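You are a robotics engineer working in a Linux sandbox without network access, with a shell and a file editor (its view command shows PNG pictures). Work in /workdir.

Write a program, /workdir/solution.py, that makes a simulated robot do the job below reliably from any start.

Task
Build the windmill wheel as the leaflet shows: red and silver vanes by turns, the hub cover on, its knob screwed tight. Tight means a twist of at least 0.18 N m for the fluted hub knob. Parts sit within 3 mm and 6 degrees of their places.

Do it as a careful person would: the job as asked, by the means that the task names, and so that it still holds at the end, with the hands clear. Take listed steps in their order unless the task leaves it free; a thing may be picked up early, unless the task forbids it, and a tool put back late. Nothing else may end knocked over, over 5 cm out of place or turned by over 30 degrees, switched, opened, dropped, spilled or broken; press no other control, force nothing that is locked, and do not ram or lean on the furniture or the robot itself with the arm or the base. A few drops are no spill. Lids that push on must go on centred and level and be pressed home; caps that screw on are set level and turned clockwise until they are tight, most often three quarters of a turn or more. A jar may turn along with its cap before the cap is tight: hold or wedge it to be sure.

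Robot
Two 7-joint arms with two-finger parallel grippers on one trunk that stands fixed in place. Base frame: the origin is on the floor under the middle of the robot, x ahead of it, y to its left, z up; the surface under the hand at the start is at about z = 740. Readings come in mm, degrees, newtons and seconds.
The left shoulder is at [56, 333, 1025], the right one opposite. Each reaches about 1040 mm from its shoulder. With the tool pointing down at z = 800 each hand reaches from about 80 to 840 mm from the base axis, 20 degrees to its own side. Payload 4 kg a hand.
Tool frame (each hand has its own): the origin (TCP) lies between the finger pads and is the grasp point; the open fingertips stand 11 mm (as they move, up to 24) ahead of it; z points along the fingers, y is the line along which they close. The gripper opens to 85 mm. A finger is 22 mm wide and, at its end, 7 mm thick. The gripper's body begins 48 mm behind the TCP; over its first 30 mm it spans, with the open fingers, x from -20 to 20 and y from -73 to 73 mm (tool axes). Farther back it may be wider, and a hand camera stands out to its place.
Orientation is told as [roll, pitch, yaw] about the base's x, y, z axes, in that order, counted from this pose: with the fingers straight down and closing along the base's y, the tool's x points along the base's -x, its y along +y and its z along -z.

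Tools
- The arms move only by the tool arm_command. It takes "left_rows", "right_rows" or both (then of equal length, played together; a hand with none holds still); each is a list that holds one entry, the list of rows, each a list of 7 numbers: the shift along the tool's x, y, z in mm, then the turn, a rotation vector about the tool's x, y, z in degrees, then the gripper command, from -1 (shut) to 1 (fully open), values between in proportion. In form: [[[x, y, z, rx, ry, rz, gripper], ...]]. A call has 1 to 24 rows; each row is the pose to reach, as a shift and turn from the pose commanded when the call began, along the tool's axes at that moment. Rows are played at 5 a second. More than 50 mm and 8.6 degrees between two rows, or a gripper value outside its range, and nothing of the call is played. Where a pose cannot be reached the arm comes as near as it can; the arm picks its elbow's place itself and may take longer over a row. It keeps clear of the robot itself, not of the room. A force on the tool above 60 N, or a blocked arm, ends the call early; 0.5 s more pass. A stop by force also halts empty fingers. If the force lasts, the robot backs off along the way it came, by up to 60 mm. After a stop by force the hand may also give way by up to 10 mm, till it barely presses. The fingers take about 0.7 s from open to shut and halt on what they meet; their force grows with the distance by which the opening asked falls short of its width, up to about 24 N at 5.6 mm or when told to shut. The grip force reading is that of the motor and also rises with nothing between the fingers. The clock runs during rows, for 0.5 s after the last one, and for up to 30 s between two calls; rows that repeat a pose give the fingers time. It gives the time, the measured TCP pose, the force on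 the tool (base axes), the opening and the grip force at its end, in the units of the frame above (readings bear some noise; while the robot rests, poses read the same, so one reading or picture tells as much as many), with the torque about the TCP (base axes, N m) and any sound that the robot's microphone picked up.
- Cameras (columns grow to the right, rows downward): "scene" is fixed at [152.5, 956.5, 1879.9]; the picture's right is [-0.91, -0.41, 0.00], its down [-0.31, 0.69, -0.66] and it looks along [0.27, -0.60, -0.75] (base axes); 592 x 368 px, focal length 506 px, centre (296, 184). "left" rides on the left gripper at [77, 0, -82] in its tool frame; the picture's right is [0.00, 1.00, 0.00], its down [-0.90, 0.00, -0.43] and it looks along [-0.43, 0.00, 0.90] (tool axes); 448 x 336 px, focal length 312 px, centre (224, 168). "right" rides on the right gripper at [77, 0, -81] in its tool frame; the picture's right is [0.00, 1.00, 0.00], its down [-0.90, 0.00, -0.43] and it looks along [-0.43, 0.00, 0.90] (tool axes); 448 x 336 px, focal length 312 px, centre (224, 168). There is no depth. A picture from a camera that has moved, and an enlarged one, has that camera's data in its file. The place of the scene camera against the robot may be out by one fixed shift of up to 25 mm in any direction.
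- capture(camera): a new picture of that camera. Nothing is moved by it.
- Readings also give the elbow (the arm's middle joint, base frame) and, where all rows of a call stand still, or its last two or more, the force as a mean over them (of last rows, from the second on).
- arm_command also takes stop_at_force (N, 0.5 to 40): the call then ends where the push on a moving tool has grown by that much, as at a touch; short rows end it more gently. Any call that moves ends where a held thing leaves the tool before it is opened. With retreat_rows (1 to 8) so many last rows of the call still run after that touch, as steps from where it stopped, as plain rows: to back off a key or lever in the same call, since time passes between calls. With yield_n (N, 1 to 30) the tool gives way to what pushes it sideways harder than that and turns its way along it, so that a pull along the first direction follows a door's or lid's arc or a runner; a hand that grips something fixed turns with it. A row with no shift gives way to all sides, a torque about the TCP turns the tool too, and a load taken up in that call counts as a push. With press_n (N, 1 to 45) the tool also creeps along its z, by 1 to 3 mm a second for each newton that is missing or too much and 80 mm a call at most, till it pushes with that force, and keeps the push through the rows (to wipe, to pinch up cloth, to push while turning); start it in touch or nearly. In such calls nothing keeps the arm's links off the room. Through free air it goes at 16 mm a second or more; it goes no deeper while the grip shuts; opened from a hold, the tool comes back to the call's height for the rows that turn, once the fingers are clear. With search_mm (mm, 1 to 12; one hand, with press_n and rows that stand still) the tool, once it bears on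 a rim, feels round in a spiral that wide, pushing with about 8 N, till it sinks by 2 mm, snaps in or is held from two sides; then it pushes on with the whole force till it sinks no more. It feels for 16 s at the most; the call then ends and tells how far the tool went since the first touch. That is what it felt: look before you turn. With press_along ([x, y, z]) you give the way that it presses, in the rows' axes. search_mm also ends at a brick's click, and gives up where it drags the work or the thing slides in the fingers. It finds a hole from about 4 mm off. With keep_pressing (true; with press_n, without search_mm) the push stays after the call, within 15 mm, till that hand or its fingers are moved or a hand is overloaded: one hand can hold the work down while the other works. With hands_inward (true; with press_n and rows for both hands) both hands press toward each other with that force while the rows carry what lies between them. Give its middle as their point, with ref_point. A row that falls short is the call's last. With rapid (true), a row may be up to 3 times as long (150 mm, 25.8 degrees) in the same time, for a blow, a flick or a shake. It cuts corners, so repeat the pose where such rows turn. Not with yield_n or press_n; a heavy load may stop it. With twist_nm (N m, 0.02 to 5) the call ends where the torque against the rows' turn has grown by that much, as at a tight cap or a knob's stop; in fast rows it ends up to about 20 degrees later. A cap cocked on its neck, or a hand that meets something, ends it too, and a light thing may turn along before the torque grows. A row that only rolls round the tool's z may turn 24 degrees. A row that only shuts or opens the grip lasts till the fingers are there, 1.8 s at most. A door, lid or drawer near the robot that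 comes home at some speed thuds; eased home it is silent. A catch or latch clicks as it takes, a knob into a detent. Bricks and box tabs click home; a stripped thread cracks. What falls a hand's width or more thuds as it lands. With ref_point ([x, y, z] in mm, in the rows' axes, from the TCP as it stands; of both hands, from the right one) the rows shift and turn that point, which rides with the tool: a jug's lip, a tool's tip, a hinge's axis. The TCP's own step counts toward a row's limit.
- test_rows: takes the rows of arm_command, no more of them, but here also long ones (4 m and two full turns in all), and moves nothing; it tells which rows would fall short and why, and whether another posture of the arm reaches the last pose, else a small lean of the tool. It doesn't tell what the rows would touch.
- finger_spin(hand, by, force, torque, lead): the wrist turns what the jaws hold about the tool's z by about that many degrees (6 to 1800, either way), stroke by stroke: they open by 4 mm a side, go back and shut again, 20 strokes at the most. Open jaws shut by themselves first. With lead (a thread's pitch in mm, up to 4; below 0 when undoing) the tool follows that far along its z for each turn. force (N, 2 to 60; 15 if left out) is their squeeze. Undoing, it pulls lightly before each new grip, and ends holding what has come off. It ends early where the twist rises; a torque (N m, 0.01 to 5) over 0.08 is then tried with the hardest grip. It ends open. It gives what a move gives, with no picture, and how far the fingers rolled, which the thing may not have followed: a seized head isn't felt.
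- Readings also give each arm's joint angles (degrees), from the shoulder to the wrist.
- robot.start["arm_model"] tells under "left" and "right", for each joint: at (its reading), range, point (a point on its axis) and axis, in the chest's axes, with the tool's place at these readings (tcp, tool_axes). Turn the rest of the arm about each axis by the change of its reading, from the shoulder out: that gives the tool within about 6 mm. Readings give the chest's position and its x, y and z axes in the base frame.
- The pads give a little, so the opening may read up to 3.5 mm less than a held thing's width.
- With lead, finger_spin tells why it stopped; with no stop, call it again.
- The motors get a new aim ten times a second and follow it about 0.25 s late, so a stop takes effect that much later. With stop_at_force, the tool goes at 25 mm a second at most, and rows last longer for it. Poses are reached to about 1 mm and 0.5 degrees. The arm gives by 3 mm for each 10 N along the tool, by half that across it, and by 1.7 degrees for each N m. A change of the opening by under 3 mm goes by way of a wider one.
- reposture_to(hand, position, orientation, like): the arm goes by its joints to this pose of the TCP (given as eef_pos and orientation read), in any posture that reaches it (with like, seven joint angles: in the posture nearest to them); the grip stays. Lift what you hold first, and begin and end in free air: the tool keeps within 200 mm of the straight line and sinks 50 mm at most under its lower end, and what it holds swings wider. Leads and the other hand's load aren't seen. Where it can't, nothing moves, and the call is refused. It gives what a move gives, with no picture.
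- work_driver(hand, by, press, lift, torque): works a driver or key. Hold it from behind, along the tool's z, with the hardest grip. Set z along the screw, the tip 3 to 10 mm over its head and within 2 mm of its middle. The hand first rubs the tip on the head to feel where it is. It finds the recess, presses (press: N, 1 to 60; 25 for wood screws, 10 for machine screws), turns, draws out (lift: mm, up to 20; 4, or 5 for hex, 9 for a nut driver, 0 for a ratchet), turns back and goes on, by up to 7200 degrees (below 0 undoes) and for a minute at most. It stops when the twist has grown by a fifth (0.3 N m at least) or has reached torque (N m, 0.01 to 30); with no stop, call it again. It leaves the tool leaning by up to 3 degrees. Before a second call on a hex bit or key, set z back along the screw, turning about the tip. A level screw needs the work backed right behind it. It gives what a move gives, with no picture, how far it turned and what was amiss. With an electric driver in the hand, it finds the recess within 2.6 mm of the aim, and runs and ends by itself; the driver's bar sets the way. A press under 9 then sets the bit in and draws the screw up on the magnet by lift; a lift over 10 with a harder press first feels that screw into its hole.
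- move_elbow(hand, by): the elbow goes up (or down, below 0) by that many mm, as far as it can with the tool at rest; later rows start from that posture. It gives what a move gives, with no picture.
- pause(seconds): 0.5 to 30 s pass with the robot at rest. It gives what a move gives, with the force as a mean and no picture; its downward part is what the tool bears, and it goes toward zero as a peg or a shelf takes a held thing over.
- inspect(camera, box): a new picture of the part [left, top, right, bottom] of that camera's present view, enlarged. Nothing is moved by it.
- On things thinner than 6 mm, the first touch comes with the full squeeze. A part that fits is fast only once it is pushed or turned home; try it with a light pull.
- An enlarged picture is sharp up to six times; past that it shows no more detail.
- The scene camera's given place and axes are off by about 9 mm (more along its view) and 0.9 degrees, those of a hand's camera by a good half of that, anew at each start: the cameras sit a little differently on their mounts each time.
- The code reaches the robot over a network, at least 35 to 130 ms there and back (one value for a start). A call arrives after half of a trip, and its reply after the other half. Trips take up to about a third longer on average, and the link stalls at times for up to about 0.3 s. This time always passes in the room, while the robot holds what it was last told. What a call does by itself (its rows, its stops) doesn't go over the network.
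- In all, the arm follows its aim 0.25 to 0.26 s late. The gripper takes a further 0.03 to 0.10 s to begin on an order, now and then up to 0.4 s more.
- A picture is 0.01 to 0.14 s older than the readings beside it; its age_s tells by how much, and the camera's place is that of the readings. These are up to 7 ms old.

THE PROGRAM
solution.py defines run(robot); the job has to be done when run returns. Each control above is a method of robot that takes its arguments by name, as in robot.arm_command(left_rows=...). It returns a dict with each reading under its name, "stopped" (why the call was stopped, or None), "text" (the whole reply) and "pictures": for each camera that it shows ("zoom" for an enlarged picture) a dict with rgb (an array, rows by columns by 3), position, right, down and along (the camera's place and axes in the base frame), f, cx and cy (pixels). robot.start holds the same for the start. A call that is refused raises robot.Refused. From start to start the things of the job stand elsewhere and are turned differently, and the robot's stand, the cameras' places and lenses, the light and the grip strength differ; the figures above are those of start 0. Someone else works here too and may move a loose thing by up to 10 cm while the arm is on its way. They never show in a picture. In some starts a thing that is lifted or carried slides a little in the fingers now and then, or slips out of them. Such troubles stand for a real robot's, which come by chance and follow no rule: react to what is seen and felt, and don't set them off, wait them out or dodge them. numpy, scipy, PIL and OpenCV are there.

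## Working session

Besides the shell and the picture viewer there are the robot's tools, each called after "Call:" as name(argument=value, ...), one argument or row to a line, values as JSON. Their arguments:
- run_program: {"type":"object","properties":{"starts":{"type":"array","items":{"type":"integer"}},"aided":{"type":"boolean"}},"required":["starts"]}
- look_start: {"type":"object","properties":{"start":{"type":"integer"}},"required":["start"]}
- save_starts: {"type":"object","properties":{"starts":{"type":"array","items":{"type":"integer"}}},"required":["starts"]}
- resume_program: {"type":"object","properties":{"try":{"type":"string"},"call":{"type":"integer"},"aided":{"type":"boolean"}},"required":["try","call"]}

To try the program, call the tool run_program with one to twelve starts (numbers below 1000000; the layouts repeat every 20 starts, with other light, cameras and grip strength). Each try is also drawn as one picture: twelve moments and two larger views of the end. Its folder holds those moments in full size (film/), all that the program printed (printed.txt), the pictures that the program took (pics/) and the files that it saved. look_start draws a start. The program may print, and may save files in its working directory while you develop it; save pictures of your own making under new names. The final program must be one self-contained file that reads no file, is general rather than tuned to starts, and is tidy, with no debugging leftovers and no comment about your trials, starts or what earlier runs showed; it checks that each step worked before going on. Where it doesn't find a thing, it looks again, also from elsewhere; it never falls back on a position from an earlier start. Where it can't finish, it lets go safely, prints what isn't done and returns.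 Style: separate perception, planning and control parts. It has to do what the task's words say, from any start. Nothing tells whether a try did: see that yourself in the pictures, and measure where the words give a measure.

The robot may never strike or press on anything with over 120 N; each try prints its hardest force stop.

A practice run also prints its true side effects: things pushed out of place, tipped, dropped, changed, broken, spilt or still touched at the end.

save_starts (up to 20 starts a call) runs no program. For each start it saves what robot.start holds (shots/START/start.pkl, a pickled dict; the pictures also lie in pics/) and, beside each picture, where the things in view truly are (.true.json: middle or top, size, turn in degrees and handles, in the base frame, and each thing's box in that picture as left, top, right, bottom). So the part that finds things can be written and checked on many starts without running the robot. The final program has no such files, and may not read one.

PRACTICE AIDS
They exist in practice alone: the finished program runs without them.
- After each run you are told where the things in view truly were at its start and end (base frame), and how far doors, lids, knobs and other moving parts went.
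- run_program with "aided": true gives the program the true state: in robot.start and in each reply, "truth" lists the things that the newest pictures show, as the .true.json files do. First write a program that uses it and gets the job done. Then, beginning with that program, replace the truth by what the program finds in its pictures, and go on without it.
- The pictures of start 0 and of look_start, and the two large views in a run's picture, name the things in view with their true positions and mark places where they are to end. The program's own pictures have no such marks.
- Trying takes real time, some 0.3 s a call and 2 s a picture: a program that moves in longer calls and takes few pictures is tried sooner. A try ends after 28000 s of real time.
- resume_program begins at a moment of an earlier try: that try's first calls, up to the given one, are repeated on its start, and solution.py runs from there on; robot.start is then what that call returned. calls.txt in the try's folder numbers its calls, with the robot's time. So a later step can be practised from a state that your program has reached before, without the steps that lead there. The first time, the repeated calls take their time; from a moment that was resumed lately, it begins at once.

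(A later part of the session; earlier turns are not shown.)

View /workdir/v/a.png

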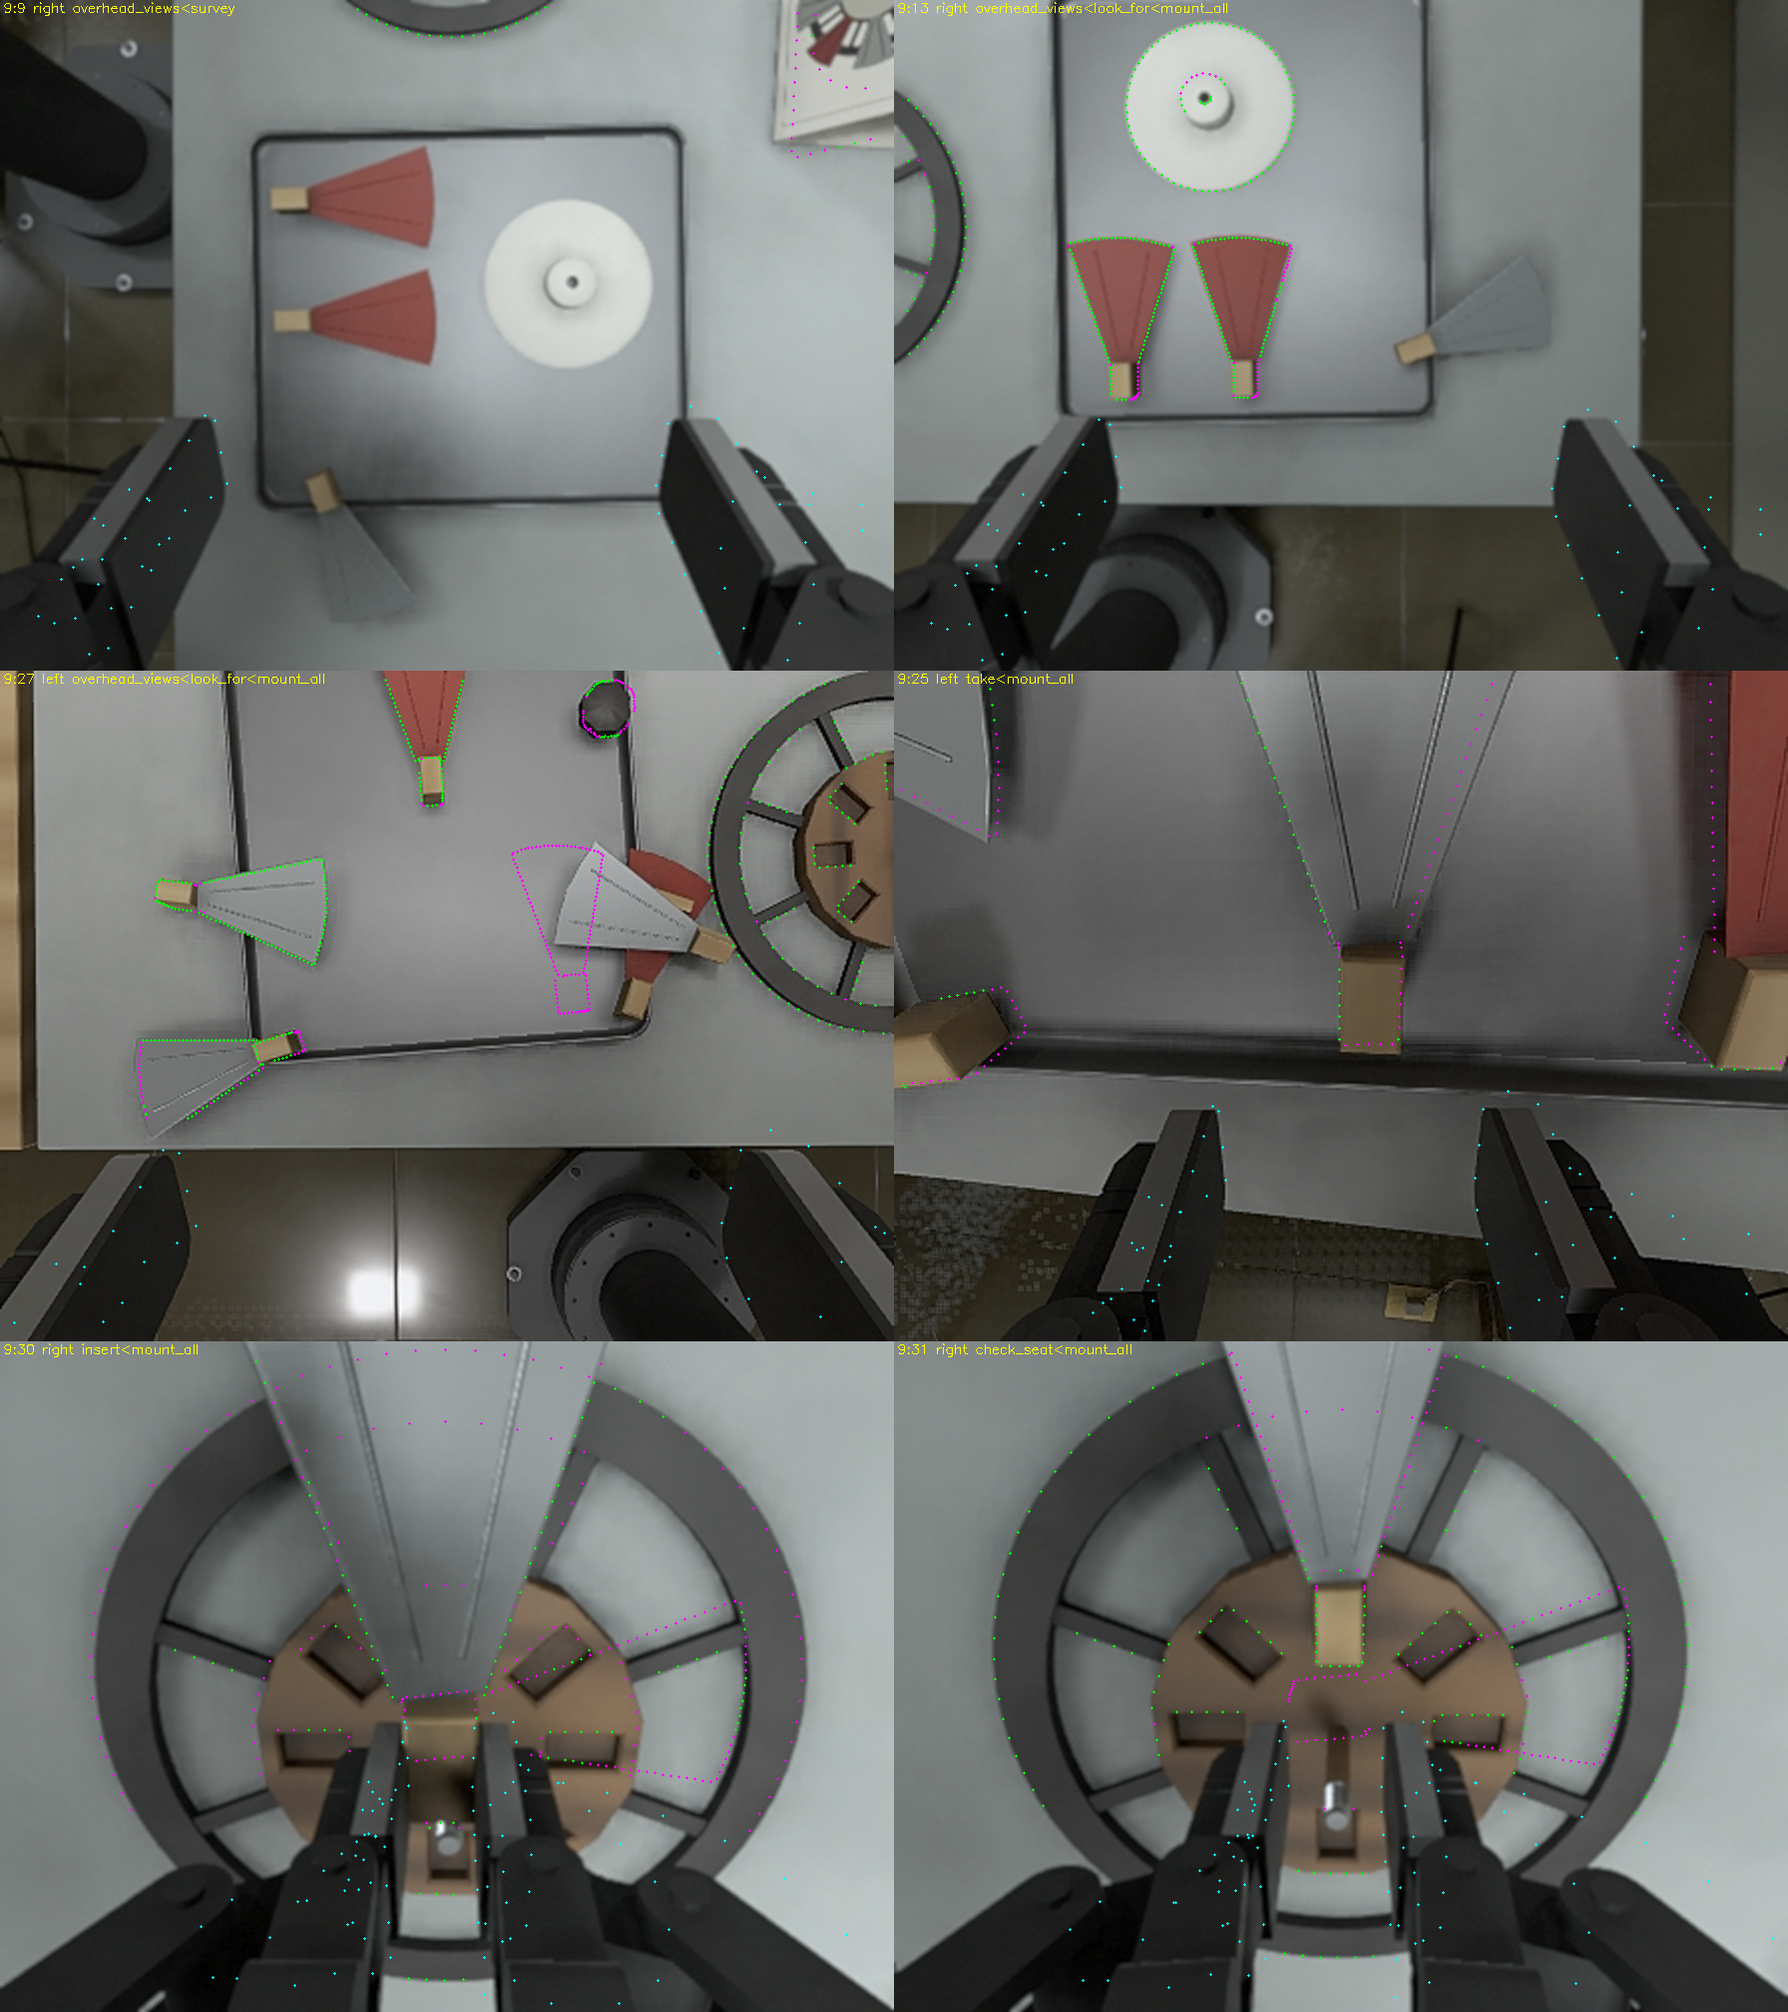

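```bash
cd /workdir && wc -l src/*.py && cat src/1_geometry.py src/2_models.py
```

```text
  133 src/1_geometry.py
  222 src/2_models.py
  398 src/3_perception.py
  287 src/4_planning.py
  140 src/5_control.py
  297 src/6_job.py
 1477 total
"""Builds the windmill wheel: silver vanes, red vanes, hub cover, knob.

The file has six parts: geometry, part models, perception, planning, control
and the job itself. Units are mm, degrees, N and N m; poses are 4 x 4 matrices
in the base frame.
"""
import itertools
from collections import namedtuple
from contextlib import suppress
from dataclasses import dataclass
from functools import cached_property, lru_cache, partial

import cv2
import numpy as np
from scipy.ndimage import map_coordinates
from scipy.optimize import least_squares, linear_sum_assignment
from scipy.spatial import ConvexHull
from scipy.spatial.transform import Rotation

# =============================================================================
# Geometry
# =============================================================================

X, Y, Z = np.eye(3)
inv = np.linalg.inv
norm = np.linalg.norm


def make_pose(position=(0, 0, 0), axes=np.eye(3)):
    pose = np.eye(4)
    pose[:3, :3], pose[:3, 3] = axes, position
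    return pose


def shift(x, y, z):
    return make_pose((x, y, z))


def turn(vector):
    """The rotation about the origin that a rotation vector gives."""
    return make_pose(axes=Rotation.from_rotvec(vector, degrees=True).as_matrix())


def turn_about(point, vector):
    return shift(*point) @ turn(vector) @ shift(*-np.asarray(point))


def level_pose(position, yaw=0.0):
    return shift(*position) @ turn(yaw * Z)


def raised(pose, height):
    return shift(0, 0, height) @ pose


def place(pose):
    return pose[:3, 3].copy()


def apply(pose, points):
    return np.asarray(points, float) @ pose[:3, :3].T + pose[:3, 3]


def unit(vectors):
    return vectors / (norm(vectors, axis=-1, keepdims=True) + 1e-12)


def heading(angle):
    """Level unit vectors at these angles from the x axis."""
    angle = np.radians(angle)
    return np.stack([np.cos(angle), np.sin(angle), np.zeros_like(angle)], -1)


def bearing(vector):
    return np.degrees(np.arctan2(vector[1], vector[0]))


def wrap(angle, period=360.0):
    return (angle + period / 2) % period - period / 2


def angle_between(a, b):
    return np.degrees(np.arccos(np.clip(unit(a) @ unit(b), -1, 1)))


def swing(a, b):
    """The shortest rotation vector that takes direction a to direction b."""
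    return unit(np.cross(a, b)) * angle_between(a, b)


def rotation_vector(pose):
    return Rotation.from_matrix(pose[:3, :3]).as_rotvec(degrees=True)


def yaw_of(pose):
    return bearing(pose[:3, 0])


def tilt_of(pose):
    return angle_between(pose[:3, 2], Z)


def distance(a, b):
    return norm(place(a) - place(b))


def level_distance(a, b):
    return norm(a[:2, 3] - b[:2, 3])


def turn_between(a, b):
    return norm(rotation_vector(inv(a) @ b))


def turned_like(pose, other, period):
    """The pose, turned about its own z by whole periods to come nearest to the other's yaw."""
    gap = yaw_of(other) - yaw_of(pose)
    return pose @ turn((gap - wrap(gap, period) if period else gap) * Z)


def blend(a, b, share):
    axes = a @ turn(share * rotation_vector(inv(a) @ b))
    return make_pose(place(a) + share * (place(b) - place(a)), axes[:3, :3])


def grid(xs, ys, zs):
    return np.stack(np.meshgrid(xs, ys, zs, indexing="ij"), -1).reshape(-1, 3).astype(float)



def dot(a, b):
    return np.einsum("...i,...i->...", a, b)


# =============================================================================
# Part models
# =============================================================================

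TABLE = 740.0
TRAY_RIM = TABLE + 14

# Heights in the wheel count from its foot.
RING_TOP, RING_MIDDLE = 8.0, 114.0
POCKET_FLOOR, POCKET_MIDDLE, HUB_TOP = 8.0, 46.0, 16.0
COVER_SEAT, KNOB_SEAT, THREAD_START, STUD_TOP = 32.0, 52.0, 59.0, 63.0
THREAD_PITCH = 1.25

# A tone tells how the inner side of an edge differs from what lies around it:
# in which colour channel, and whether it is higher (1), lower (-1) or either.
LIGHTNESS, REDNESS, YELLOWNESS = range(3)
TONES = [(LIGHTNESS, -1), (LIGHTNESS, 1), (LIGHTNESS, 0), (REDNESS, 1), (YELLOWNESS, 1)]
DARK, BRIGHT, GREY, RED, WOOD = range(len(TONES))

# Points along edges, each with the edge's direction and its two faces' normals.
Edges = namedtuple("Edges", "points along face side tone")


@dataclass(eq=False)
class Shape:
    """The edges by which a thing is seen and the convex solids that it fills."""
    name: str
    edges: Edges
    solids: list
    spots: list = ()  # points on its faces, each with its tone
    period: float = 360.0  # the turn after which it looks the same, 0 if round

    @cached_property
    def radius(self):
        return norm(self.edges.points, axis=1).max()

    @cached_property
    def sparse_edges(self):
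        chosen = np.unique(np.linspace(0, len(self.edges.tone) - 1, 140).astype(int))
        return Edges(*(column[chosen] for column in self.edges))


@dataclass(eq=False)
class Thing:
    shape: Shape
    pose: np.ndarray

    @property
    def points(self):
        return apply(self.pose, self.shape.edges.points)

    def heights_over_faces(self, points):
        local = apply(inv(self.pose), points)
        return [local @ solid[:, :3].T + solid[:, 3] for solid in self.shape.solids]

    def contains(self, points, margin=0.0):
        return np.any([h.max(-1) < margin for h in self.heights_over_faces(points)], axis=0)

    def touches(self, other, margin):
        if distance(self.pose, other.pose) > self.shape.radius + other.shape.radius + margin:
            return False
        return (self.contains(other.points, margin).any()
                or other.contains(self.points, margin).any())

    def hides(self, eye, points, margin):
        hidden = np.zeros(len(points), bool)
        for start, end in zip(self.heights_over_faces(eye), self.heights_over_faces(points)):
            start, end = start - margin, end - margin
            crossing = np.abs(start) / (np.abs(start - end) + 1e-9)
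            enters = np.where(start > 0, np.where(end > 0, 2, crossing), 0).max(1)
            leaves = np.where(end > 0, np.minimum(crossing, 1), 1).min(1)
            hidden |= enters < leaves
        return hidden


def join(edge_sets):
    return Edges(*(np.concatenate(column) for column in zip(*edge_sets)))


def moved(pose, edges):
    axes = pose[:3, :3].T
    return Edges(apply(pose, edges.points), edges.along @ axes, edges.face @ axes,
                 edges.side @ axes, edges.tone)


def edge(start, end, face, side, tone, spacing):
    start, end = np.asarray(start, float), np.asarray(end, float)
    count = max(1, round(norm(end - start) / spacing))
    points = start + np.outer((np.arange(count) + 0.5) / count, end - start)
    vectors = (np.tile(vector, (count, 1)) for vector in (unit(end - start), face, side))
    return Edges(points, *vectors, np.full(count, tone))


def rim(outline, height, tone, spacing, face=Z):
    """The edges round a level face: anticlockwise for a body, clockwise for a hole."""
    corners = outline + height * Z
    return join(edge(a, b, face, unit(np.cross(b - a, Z)), tone, spacing)
                for a, b in zip(corners, np.roll(corners, -1, 0)))


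def prism(outline, bottom, top, tone, spacing):
    """The edges of an upright prism; only sharp corners give upright edges."""
    sides = unit(np.cross(np.roll(outline, -1, 0) - outline, Z))
    uprights = [edge(corner + bottom * Z, corner + top * Z, before, after, tone, spacing)
                for corner, before, after in zip(outline, np.roll(sides, 1, 0), sides)
                if before @ after < 0.5 and top - bottom > spacing]
    return join([rim(outline, top, tone, spacing),
                 rim(outline, bottom, tone, spacing, -Z), *uprights])


def printed(outline, tone, spacing):
    """The edges of a flat figure, which show from every side."""
    edges = rim(outline, 0, tone, spacing)
    return edges._replace(side=0.01 * edges.side - Z)


def solid(outline, bottom, top, pose=np.eye(4)):
    corners = np.vstack([outline + bottom * Z, outline + top * Z])
    return np.unique(ConvexHull(apply(pose, corners)).equations.round(5), axis=0)


def circle(radius, corners):
    return np.reshape(radius, (-1, 1)) * heading((np.arange(corners) + 0.5) * 360 / corners)


def polygon(*corners):
    return np.array([(x, y, 0) for x, y in corners], float)


def rectangle(x0, x1, y0, y1):
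    return polygon((x0, y0), (x1, y0), (x1, y1), (x0, y1))


def wheel_shape():
    """The frame, with a pocket on its x axis."""
    spoke = join(edge((74, 4 * way, 6), (100, 4 * way, 6), Z, way * Y, DARK, 6) for way in (-1, 1))
    pocket = rim(rectangle(32.9, 59.3, -8.25, 8.25)[::-1], HUB_TOP, BRIGHT, 5)
    sector = join([pocket, moved(turn(22.5 * Z), spoke)])
    edges = [rim(circle(123.05, 96), RING_TOP, DARK, 8), rim(circle(123.05, 96), 0, DARK, 8, -Z),
             rim(circle(105.1, 64)[::-1], RING_TOP, DARK, 10),
             rim(circle(66.3, 16), HUB_TOP, WOOD, 6),
             *(moved(turn(45 * k * Z), sector) for k in range(8))]
    solids = [solid(circle(122, 32), 0, 5), solid(circle(66.3, 16), 0, HUB_TOP),
              solid(circle(4.3, 8), 0, STUD_TOP)]
    spots = [(HUB_TOP * Z + 22 * heading(angle), WOOD) for angle in range(0, 360, 90)]
    spots += [(RING_TOP * Z + RING_MIDDLE * heading(angle), DARK) for angle in range(22, 360, 45)]
    return Shape("wheel frame", join(edges), solids, spots, 45)


def vane_shape(name, tone):
    """A vane, counted from the foot of its wooden block, with x along the blade."""
    block = rectangle(-12, 12, -7, 7)
    tip = [(99.8 - 5.5 * share ** 2, 35.15 * share) for share in np.linspace(-1, 1, 7)]
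    blade = polygon((12, -9.37), *tip, (12, 9.37))
    pitched = shift(0, 0, 14.5) @ turn(14.44 * X)
    edges = join([prism(block, 0, 24, WOOD, 3), moved(pitched, printed(blade, tone, 3))])
    x, z = edges.points[:, 0], edges.points[:, 2]
    free = (np.abs(x - 12) > 0.1) | (z > 17)
    solids = [solid(block, 0, 24), solid(blade, -0.6, 0.6, pitched)]
    spots = [((x, 0, 20), WOOD) for x in (0, -6, 6)]
    spots += [(point, tone) for point in apply(pitched, polygon((50, 0), (80, -18), (80, 18)))]
    return Shape(name, Edges(*(column[free] for column in edges)), solids, spots)


def cover_shape():
    plate, boss = circle(60.1, 72), circle(16.6, 24)
    edges = [prism(plate, 0, 3.3, BRIGHT, 5), rim(boss, 20, GREY, 5),
             rim(circle(4.5, 12)[::-1], 20, BRIGHT, 3)]
    solids = [solid(plate[::3], 0, 3.3), solid(boss, 0, 20)]
    return Shape("hub cover", join(edges), solids, [(p + 3 * Z, BRIGHT) for p in circle(48, 8)], 0)


def knob_shape():
    """The knob, with a flute on its x axis."""
    head, collar = circle(np.tile([15.1, 15.9, 15.9, 15.1], 8), 32), circle(10, 16)
    edges = [prism(head, 10, 24, DARK, 2), rim(collar, 0, DARK, 4, -Z)]
    solids = [solid(head[::4], 10, 24), solid(collar, 0, 10)]
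    return Shape("knob", join(edges), solids, [(p + 17 * Z, DARK) for p in circle(9, 4)], 45)


def leaflet_shape():
    """The leaning sheet, counted from the middle of its foot, with x to its back."""
    sheet = rectangle(-210, 210, 0, 297)
    figures = [(126, 63, 52, 52), (-25, 69, 58, 44), (-152, 187, 45, 34)]
    edges = [printed(sheet, BRIGHT, 10)]
    edges += [printed(circle(1, 24) * (a, b, 0) + (x, y, 0), DARK, 20) for x, y, a, b in figures]
    leaning = turn(-90 * Z) @ turn(63 * X)
    profile = polygon((0, 0), (193, 0), (135, 265))
    spots = [(point, BRIGHT) for point in apply(leaning, grid([-190, -90, 60, 190], [22], [0]))]
    return Shape("leaflet", moved(leaning, join(edges)), [solid(profile, -210, 210, turn(90 * X))],
                 spots)


def fingertip(opening):
    """How far the fingertips stand ahead of the TCP."""
    return np.interp(opening, [21, 42, 64, 85], [24, 22.2, 18, 10.8])


@lru_cache(maxsize=None)
def hand_shape(opening, with_body=True):
    """The gripper in its tool frame, from profiles in the plane of the fingers."""
    gap, tip = opening / 2, fingertip(opening)
    pad = rectangle(gap, gap + 7.5, tip - 38, tip)
    back = polygon((gap + 5, tip - 50), (gap + 25, tip - 50), (gap + 13, tip - 19),
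                   (gap + 5, tip - 19))
    links = polygon((5, -85), (55 + gap / 2.4, -85), (gap + 33, tip - 52), (gap + 14, tip - 37),
                    (gap + 1, tip - 37))
    profiles = [(outline * (way, 1, 1), -half, half) for way in (-1, 1)
                for outline, half in ((pad, 11), (back, 10), (links, 20))]
    if with_body:
        profiles += [(rectangle(-46, 46, -330, -78), -46, 46),
                     (rectangle(-52, 52, -125, -70), 46, 104)]
    upright = make_pose(axes=np.column_stack([Y, Z, X]))
    edges = moved(upright, join(prism(*profile, DARK, 8) for profile in profiles))
    return Shape("hand", edges, [solid(*profile, upright) for profile in profiles])


WHEEL, COVER, KNOB, LEAFLET = wheel_shape(), cover_shape(), knob_shape(), leaflet_shape()
SILVER_VANE, RED_VANE = vane_shape("silver vane", GREY), vane_shape("red vane", RED)
VANES = (SILVER_VANE, RED_VANE)
```

```bash
cd /workdir && cat src/3_perception.py
```

```text
# =============================================================================
# Perception
# =============================================================================

# How far a fitted pose may stray from its first guess, in the part's own axes:
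# three shifts, then three turns.
ON_TABLE = (30, 30, 0.3, 0.1, 0.1, 20)
UNCALIBRATED = (30, 30, 12, 1.5, 1.5, 20)
LYING = (15, 15, 6, 8, 8, 20)
IN_FINGERS = (5, 0.3, 5, 0.5, 5, 0.7)

FAINT_EDGE = {DARK: 0.03, BRIGHT: 0.015, GREY: 0.008, RED: 0.02, WOOD: 0.015}
DIRECTIONS = 16
TABLE_DEPTH, TABLE_WIDTH = (200, 1050), (-760, 760)  # the part of the room that is searched

Matches = namedtuple("Matches", "view points pixels normals weights offsets")
Sighting = namedtuple("Sighting", "shape pose support count")


def white_balanced(rgb):
    """The picture without its colour cast, judged by the things that are nearly grey."""
    pixels = rgb[::4, ::4].reshape(-1, 3) + 1
    cast = np.ones(3)
    for limit in (0.4, 0.15):
        lightness = pixels.mean(1)
        grey = (np.ptp(pixels / cast, axis=1) < limit * lightness) & (lightness > 45)
        if grey.sum() > 200:
            cast = np.median(pixels[grey] / lightness[grey, None], axis=0)
    return (rgb / cast).astype(np.float32)


class View:
    """A picture of a hand camera, with the fingers that stand in it."""

    def __init__(self, picture, mount, fingers):
        axes = np.column_stack([picture[key] for key in ("right", "down", "along")])
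        self.reported = make_pose(picture["position"], Rotation.from_matrix(axes).as_matrix())
        self.pose = self.reported @ mount
        self.fingers = fingers
        self.focal = picture["f"]
        self.centre = np.array([picture["cx"], picture["cy"]]) - 0.5
        red, green, blue = cv2.split(white_balanced(np.asarray(picture["rgb"], np.float32)))
        self.size = np.array(red.shape[::-1])
        self.channels = [cv2.GaussianBlur(channel, (0, 0), blur) for channel, blur in
                         (((red + green + blue) / 3, 0.7), (red - green, 1.0), (green - blue, 1.0))]
        self.level = cv2.GaussianBlur(self.channels[LIGHTNESS], (0, 0), 3) + 15
        self.gradients = [[cv2.Scharr(channel, -1, *order, scale=1 / 32)
                           for order in ((1, 0), (0, 1))] for channel in self.channels]
        self.grain = [np.median(np.hypot(*gradient)) for gradient in self.gradients]
        self.edge_maps = {}

    @property
    def eye(self):
        return place(self.pose)

    @cached_property
    def tone_masks(self):
        lightness, redness, yellowness = self.channels
        redness, yellowness = redness / (lightness + 15), yellowness / (lightness + 15)
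        grey = np.hypot(redness, yellowness) < 0.2
        light = np.percentile(lightness, 80)
        masks = {DARK: grey & (lightness < 0.6 * light), BRIGHT: grey & (lightness > 0.7 * light),
                 GREY: grey, RED: (redness > 0.3) & (redness > 2 * yellowness),
                 WOOD: (yellowness > 0.13) & (redness > 0.04) & (redness < 2.2 * yellowness)}
        return np.array([masks[tone] for tone in range(len(TONES))])

    def pixels_of(self, camera_points):
        depth = np.maximum(camera_points[..., 2:], 1e-3)
        return self.centre + self.focal * camera_points[..., :2] / depth

    def project(self, points, poses):
        """Where points of a part show, for one pose of it or for a stack of poses."""
        local = inv(self.pose) @ poses
        turned = points @ local[..., :3, :3].swapaxes(-1, -2)
        return self.pixels_of(turned + local[..., None, :3, 3])

    def scale_at(self, point):
        """Pixels to the mm."""
        return self.focal / max(apply(inv(self.pose), point)[2], 60)

    def covers(self, pixels, border=3):
        return np.all((pixels >= border) & (pixels < self.size - border - 1), axis=-1)

    def indices(self, pixels):
        whole = np.clip(pixels + 0.5, 0, self.size - 1).astype(int)
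        return whole[..., 1], whole[..., 0]

    def unhidden(self, points, others):
        return ~np.any([thing.hides(self.eye, points, 1.5) for thing in (self.fingers, *others)], 0)

    def outline(self, edges, poses):
        """The edges' pixels and outward directions, and which of them form the outline."""
        local = inv(self.pose) @ poses
        sight = inv(local)[..., None, :3, 3] - edges.points
        across = np.cross(sight, edges.along)
        across *= np.sign(dot(across, edges.face + edges.side))[..., None]
        normals = unit(across @ local[..., :2, :3].swapaxes(-1, -2))
        pixels = self.project(edges.points, poses)
        shown = dot(sight, edges.face) * dot(sight, edges.side) < 0
        return pixels, normals, shown & self.covers(pixels)

    def edge_strength(self, tone, dx, dy, level, normal):
        """The slope across an edge of this tone, and the trust in it from 0 to 1."""
        channel, sign = TONES[tone]
        slope = -(dx * normal[0] + dy * normal[1])
        slope = sign * slope if sign else np.abs(slope)
        clear = np.maximum(slope - 1.2 * np.abs(dx * normal[1] - dy * normal[0]), 0) ** 2
        return slope, clear / (clear + (FAINT_EDGE[tone] * level + self.grain[channel]) ** 2)

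    def edge_profiles(self, tones, probes, normals):
        slopes, trust = np.zeros((2, *probes.shape[:2]))
        for tone in np.unique(tones):
            rows = tones == tone
            where = [probes[rows, :, 1], probes[rows, :, 0]]
            sampled = [map_coordinates(image, where, order=2, prefilter=False, mode="nearest")
                       for image in (*self.gradients[TONES[tone][0]], self.level)]
            slopes[rows], trust[rows] = self.edge_strength(tone, *sampled, normals[rows].T[..., None])
        return slopes, trust

    def edge_map(self, tone, slack):
        """For each direction, the trust in the best edge within `slack` pixels."""
        if (tone, slack) not in self.edge_maps:
            disc = cv2.getStructuringElement(cv2.MORPH_ELLIPSE, (2 * slack + 1,) * 2)
            layers = []
            for normal in heading(np.arange(DIRECTIONS) * 360 / DIRECTIONS).astype(np.float32):
                _, trust = self.edge_strength(tone, *self.gradients[TONES[tone][0]], self.level, normal)
                layers.append(cv2.GaussianBlur(cv2.dilate(trust, disc), (0, 0), slack / 2))
            self.edge_maps[tone, slack] = np.array(layers, np.float16)
        return self.edge_maps[tone, slack]


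def match_edges(view, thing, others, reach):
    """Looks for the picture's edge within `reach` pixels of each point of the outline."""
    edges, points = thing.shape.edges, thing.points
    pixels, normals, shown = view.outline(edges, thing.pose)
    shown[shown] = (view.unhidden(points[shown], others)
                    & ~thing.hides(view.eye, points[shown], -0.7))
    pixels, normals = pixels[shown], normals[shown]
    steps = np.arange(-np.ceil(reach) - 1, np.ceil(reach) + 1.1, 0.5)
    probes = pixels[:, None] + steps[:, None] * normals[:, None]
    slopes, trust = view.edge_profiles(edges.tone[shown], probes, normals)
    before, middle, after = slopes[:, :-2], slopes[:, 1:-1], slopes[:, 2:]
    steps, trust = steps[1:-1], trust[:, 1:-1] * ((middle > before) & (middle >= after))
    merit = trust * np.sqrt(np.abs(middle)) * np.exp(-(steps / reach) ** 2)
    best = np.arange(len(pixels)), merit.argmax(1)
    peak = (after - before)[best] / (np.abs(2 * middle - before - after)[best] + 1e-9)
    offsets = steps[best[1]] + 0.25 * np.clip(peak, -1, 1)
    return Matches(view, edges.points[shown], pixels + offsets[:, None] * normals, normals,
                   trust[best], offsets)


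def edge_errors(matches, camera, pose, tolerance):
    """How far the outline is off its matches; what exceeds the tolerance counts ever less."""
    pixels = matches.view.pixels_of(apply(inv(camera) @ pose, matches.points))
    errors = dot(pixels - matches.pixels, matches.normals) / tolerance
    return np.sign(errors) * np.sqrt(matches.weights * np.log1p(errors ** 2))


def nudged(pose, change):
    return pose @ shift(*change[:3]) @ turn(change[3:])


def support_of(matches, slack=1.5):
    """The share of the outline that the picture bears out."""
    borne_out = matches.weights * np.exp(-(matches.offsets / slack) ** 2)
    return borne_out.sum() / max(len(borne_out), 1)


def fit(shape, guess, views, others, spread, reach=6.0):
    """Fits a shape's outline to the pictures, from a guess that is good to `reach` mm."""
    change = np.zeros(6)
    scales = [view.scale_at(place(guess)) for view in views]

    def matches_within(mm):
        thing = Thing(shape, nudged(guess, change))
        return [match_edges(view, thing, others, max(mm * scale, 2.0))
                for view, scale in zip(views, scales)]

    for share in (1, 0.7, 0.4, 0.2, 0):
        found = matches_within(share * reach)
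        tolerance = 0.6 + share * reach * max(scales) / 4

        def errors(trial):
            pose = nudged(guess, trial)
            return np.concatenate([trial / spread] +
                                  [edge_errors(m, m.view.pose, pose, tolerance) for m in found])

        change = least_squares(errors, change, method="lm", ftol=1e-4, max_nfev=120).x
    newest = matches_within(0)[-1]
    return Sighting(shape, nudged(guess, change), support_of(newest), len(newest.points))


def best_fit(shape, guess, views, others, spread):
    """The best of a narrow fit and a wide one; the knob's flutes may stand at any angle."""
    yaws = (0, 15, -15) if shape is KNOB else (0,)
    return max((fit(shape, guess @ turn(yaw * Z), views, others, spread, reach)
                for yaw in yaws for reach in (2.5, 8)), key=lambda sighting: sighting.support)


def colour_scores(view, shape, poses):
    """For each pose, the share of the shape's spots that have their colour."""
    points, tones = (np.array(column) for column in zip(*shape.spots))
    pixels = view.project(points, poses)
    return np.mean(view.tone_masks[(tones, *view.indices(pixels))] & view.covers(pixels), axis=1)


def outline_scores(view, shape, poses, slack):
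    """For each pose, how much of the outline has a fitting edge nearby."""
    edges = shape.sparse_edges
    pixels, normals, shown = view.outline(edges, poses)
    angles = np.arctan2(normals[..., 1], normals[..., 0]) * DIRECTIONS / (2 * np.pi)
    where = np.array([np.round(angles).astype(int) % DIRECTIONS, *view.indices(pixels)])
    trust = np.zeros(shown.shape)
    for tone in np.unique(edges.tone):
        columns = edges.tone == tone
        trust[:, columns] = view.edge_map(tone, slack)[tuple(where[:, :, columns])]
    return np.sum(trust * shown, axis=1) / (shown.sum(1) + 10)


def search(view, shape, places, turns, others, spread, step, tries=4):
    """Tries the shape at every place in every turn and fits the most promising poses."""
    poses = [np.empty((0, 4, 4))]
    for axes in turns:
        trials = np.tile(axes, (len(places), 1, 1))
        trials[:, :3, 3] += places
        poses.append(trials[colour_scores(view, shape, trials) >= (0.8 if shape in VANES else 0.45)])
    poses = np.concatenate(poses)
    if not len(poses):
        return []
    slack = int(np.ceil(0.8 * step * view.scale_at(np.median(poses[:, :3, 3], axis=0))))
    scores = np.concatenate([outline_scores(view, shape, poses[i:i + 2000], slack)
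                             for i in range(0, len(poses), 2000)])
    sightings = []
    while len(sightings) < tries and scores.max() > 0.25:
        guess = poses[scores.argmax()]
        scores[norm(poses[:, :2, 3] - guess[:2, 3], axis=1) < 20] = 0
        sightings.append(fit(shape, guess, [view], others, spread, 2 * step))
    return sorted(sightings, key=lambda sighting: -sighting.support)


def convincing(sighting, support=0.68):
    return sighting.support >= support and sighting.count >= 35


def places_in(view, shape, step, heights):
    """The places over the table at which the shape would show in the picture."""
    places = grid(np.arange(*TABLE_DEPTH, step), np.arange(*TABLE_WIDTH, step), heights)
    pixels = view.project(places + 20 * Z, np.eye(4))
    shown = view.covers(pixels, -150 if shape.radius > 110 else 0)
    if shape in VANES or shape is KNOB:
        shown &= view.tone_masks[shape.spots[0][1]][view.indices(pixels)]
    return places[shown]


def find_wheel(view, others, spread):
    for rough in search(view, WHEEL, places_in(view, WHEEL, 8, [TABLE]), [np.eye(4)], others, spread, 8, 2):
        turns = [rough.pose @ turn(yaw * Z) for yaw in range(-21, 24, 3)]
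        for sighting in search(view, WHEEL, np.zeros((1, 3)), turns, others, spread, 3, 1):
            if convincing(sighting, 0.45) and sighting.count > 110:
                return sighting
    return None


def find_leaflet(view):
    places = places_in(view, LEAFLET, 10, [TABLE])
    turns = [turn(yaw * Z) for yaw in range(-24, 25, 4)]
    sightings = search(view, LEAFLET, places[places[:, 0] > 550], turns, [], ON_TABLE, 10, 2)
    return next((sighting for sighting in sightings if convincing(sighting, 0.4)), None)


def calibrate(views, wheel_poses):
    """Finds how the camera sits on its mount from the wheel's pose in several pictures.

    Returns the correction, the wheel's pose and the worst picture's error in pixels.
    """
    first = level_pose((*wheel_poses[0][:2, 3], TABLE), yaw_of(wheel_poses[0]))
    found = [match_edges(view, Thing(WHEEL, turned_like(pose, first, WHEEL.period)), [], 2.0)
             for view, pose in zip(views, wheel_poses)]
    spread = np.array([8, 8, 8, 1, 1, 1, *ON_TABLE])

    def picture_errors(trial, tolerance):
        mount, wheel = nudged(np.eye(4), trial[:6]), nudged(first, trial[6:])
        return [edge_errors(m, m.view.reported @ mount, wheel, tolerance) for m in found]

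    change = np.zeros(12)
    for tolerance in (20, 4, 1, 0.5):
        change = least_squares(lambda t: np.concatenate([t / spread, *picture_errors(t, tolerance)]),
                               change, method="lm").x
    worst = max(np.median(np.abs(errors)) for errors in picture_errors(change, 1.0))
    return nudged(np.eye(4), change[:6]), nudged(first, change[6:]), worst


@dataclass(eq=False)
class Seat:
    """The place of one part in the wheel."""
    shape: Shape
    offset: np.ndarray
    entry: float  # how far above its seat the part first meets the wheel
    filled: bool = False


class Scene:
    """What is known of the things on the table."""

    def __init__(self):
        self.wheel = self.leaflet = None
        self.loose = []
        self.table_points = np.empty((0, 3))
        pocket = shift(POCKET_MIDDLE, 0, POCKET_FLOOR)
        self.seats = [Seat(VANES[k % 2], turn(45 * k * Z) @ pocket, HUB_TOP - POCKET_FLOOR)
                      for k in range(8)]
        self.seats += [Seat(COVER, shift(0, 0, COVER_SEAT), STUD_TOP - COVER_SEAT),
                       Seat(KNOB, shift(0, 0, THREAD_START), STUD_TOP - THREAD_START)]

    def pose_of(self, seat):
        return self.wheel.pose @ seat.offset

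    def open_seats(self, shape):
        return [seat for seat in self.seats if seat.shape is shape and not seat.filled]

    def lying(self, shape):
        return [part for part in self.loose if part.shape is shape]

    def missing(self, shape):
        return len(self.open_seats(shape)) - len(self.lying(shape))

    def mounted(self, wheel_pose, without=None):
        return [Thing(seat.shape, wheel_pose @ seat.offset) for seat in self.seats
                if seat.filled and seat is not without]

    def things(self, without=None):
        known = [self.wheel, self.leaflet, *self.loose]
        known += self.mounted(self.wheel.pose, without) if self.wheel else []
        return [thing for thing in known if thing and thing is not without]

    def track_wheel(self, view, carried=()):
        """Measures the wheel anew, wherever it now is in the picture."""
        def refit(guess):
            others = [*self.mounted(guess), *self.loose, *carried]
            return fit(WHEEL, guess, [view], others, ON_TABLE, 4)

        def vane_score(pose):
            return sum(colour_scores(view, part.shape, part.pose[None])[0]
                       * support_of(match_edges(view, part, carried, 4), 4)
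                       for part in self.mounted(pose) if part.shape in VANES)

        sighting = refit(self.wheel.pose)
        if not convincing(sighting, 0.55):
            sighting = find_wheel(view, carried, ON_TABLE)
            if not sighting:
                return False
            nearest = turned_like(sighting.pose, self.wheel.pose, WHEEL.period)
            sighting = refit(max((nearest @ turn(45 * k * Z) for k in range(8)), key=vane_score))
        if convincing(sighting, 0.55):
            self.wheel.pose = level_pose((*sighting.pose[:2, 3], TABLE), yaw_of(sighting.pose))
        return convincing(sighting, 0.55)

    def sight_parts(self, view, shape, others):
        """All the loose parts of this shape that the picture shows, the clearest first."""
        step = {COVER: 6, KNOB: 3}.get(shape, 4)
        places = places_in(view, shape, step, [TABLE + 4])
        places = places[view.unhidden(places + 20 * Z, others)]
        turns = [turn(yaw * Z) for yaw in (range(0, 360, 5) if shape in VANES else [0])]
        tries = 5 if shape in VANES else 3
        return [sighting for sighting in search(view, shape, places, turns, others, LYING, step, tries)
                if convincing(sighting)]

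    def add_parts(self, view, shape):
        if self.missing(shape) <= 0:
            return
        for sighting in self.sight_parts(view, shape, self.things()):
            if self.missing(shape) > 0 and all(distance(sighting.pose, thing.pose) > 12
                                               for thing in self.things(self.wheel)):
                self.loose.append(Thing(shape, sighting.pose))
                self.table_points = np.vstack([self.table_points, self.loose[-1].points])

    def track_part(self, views, part):
        """Measures a loose part anew; forgets it if it is no longer there."""
        sighting = best_fit(part.shape, part.pose, views, self.things(part), LYING)
        if convincing(sighting, 0.6):
            part.pose = sighting.pose
        else:
            self.loose.remove(part)
            self.add_parts(views[-1], part.shape)
        return part in self.loose

    def misfit(self, pose, seat):
        """How far a part is off a seat, in mm and in degrees."""
        target = self.pose_of(seat)
        return distance(pose, target), turn_between(pose, target) if seat.shape in VANES else tilt_of(pose)


def measure_load(view, tool, load):
    """Where a held part sits in the tool frame, or None if the picture does not tell."""
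    best = best_fit(load.shape, tool @ load.pose, [view], [], IN_FINGERS)
    return inv(tool) @ best.pose if best.support > 0.5 and best.count > 15 else None
```

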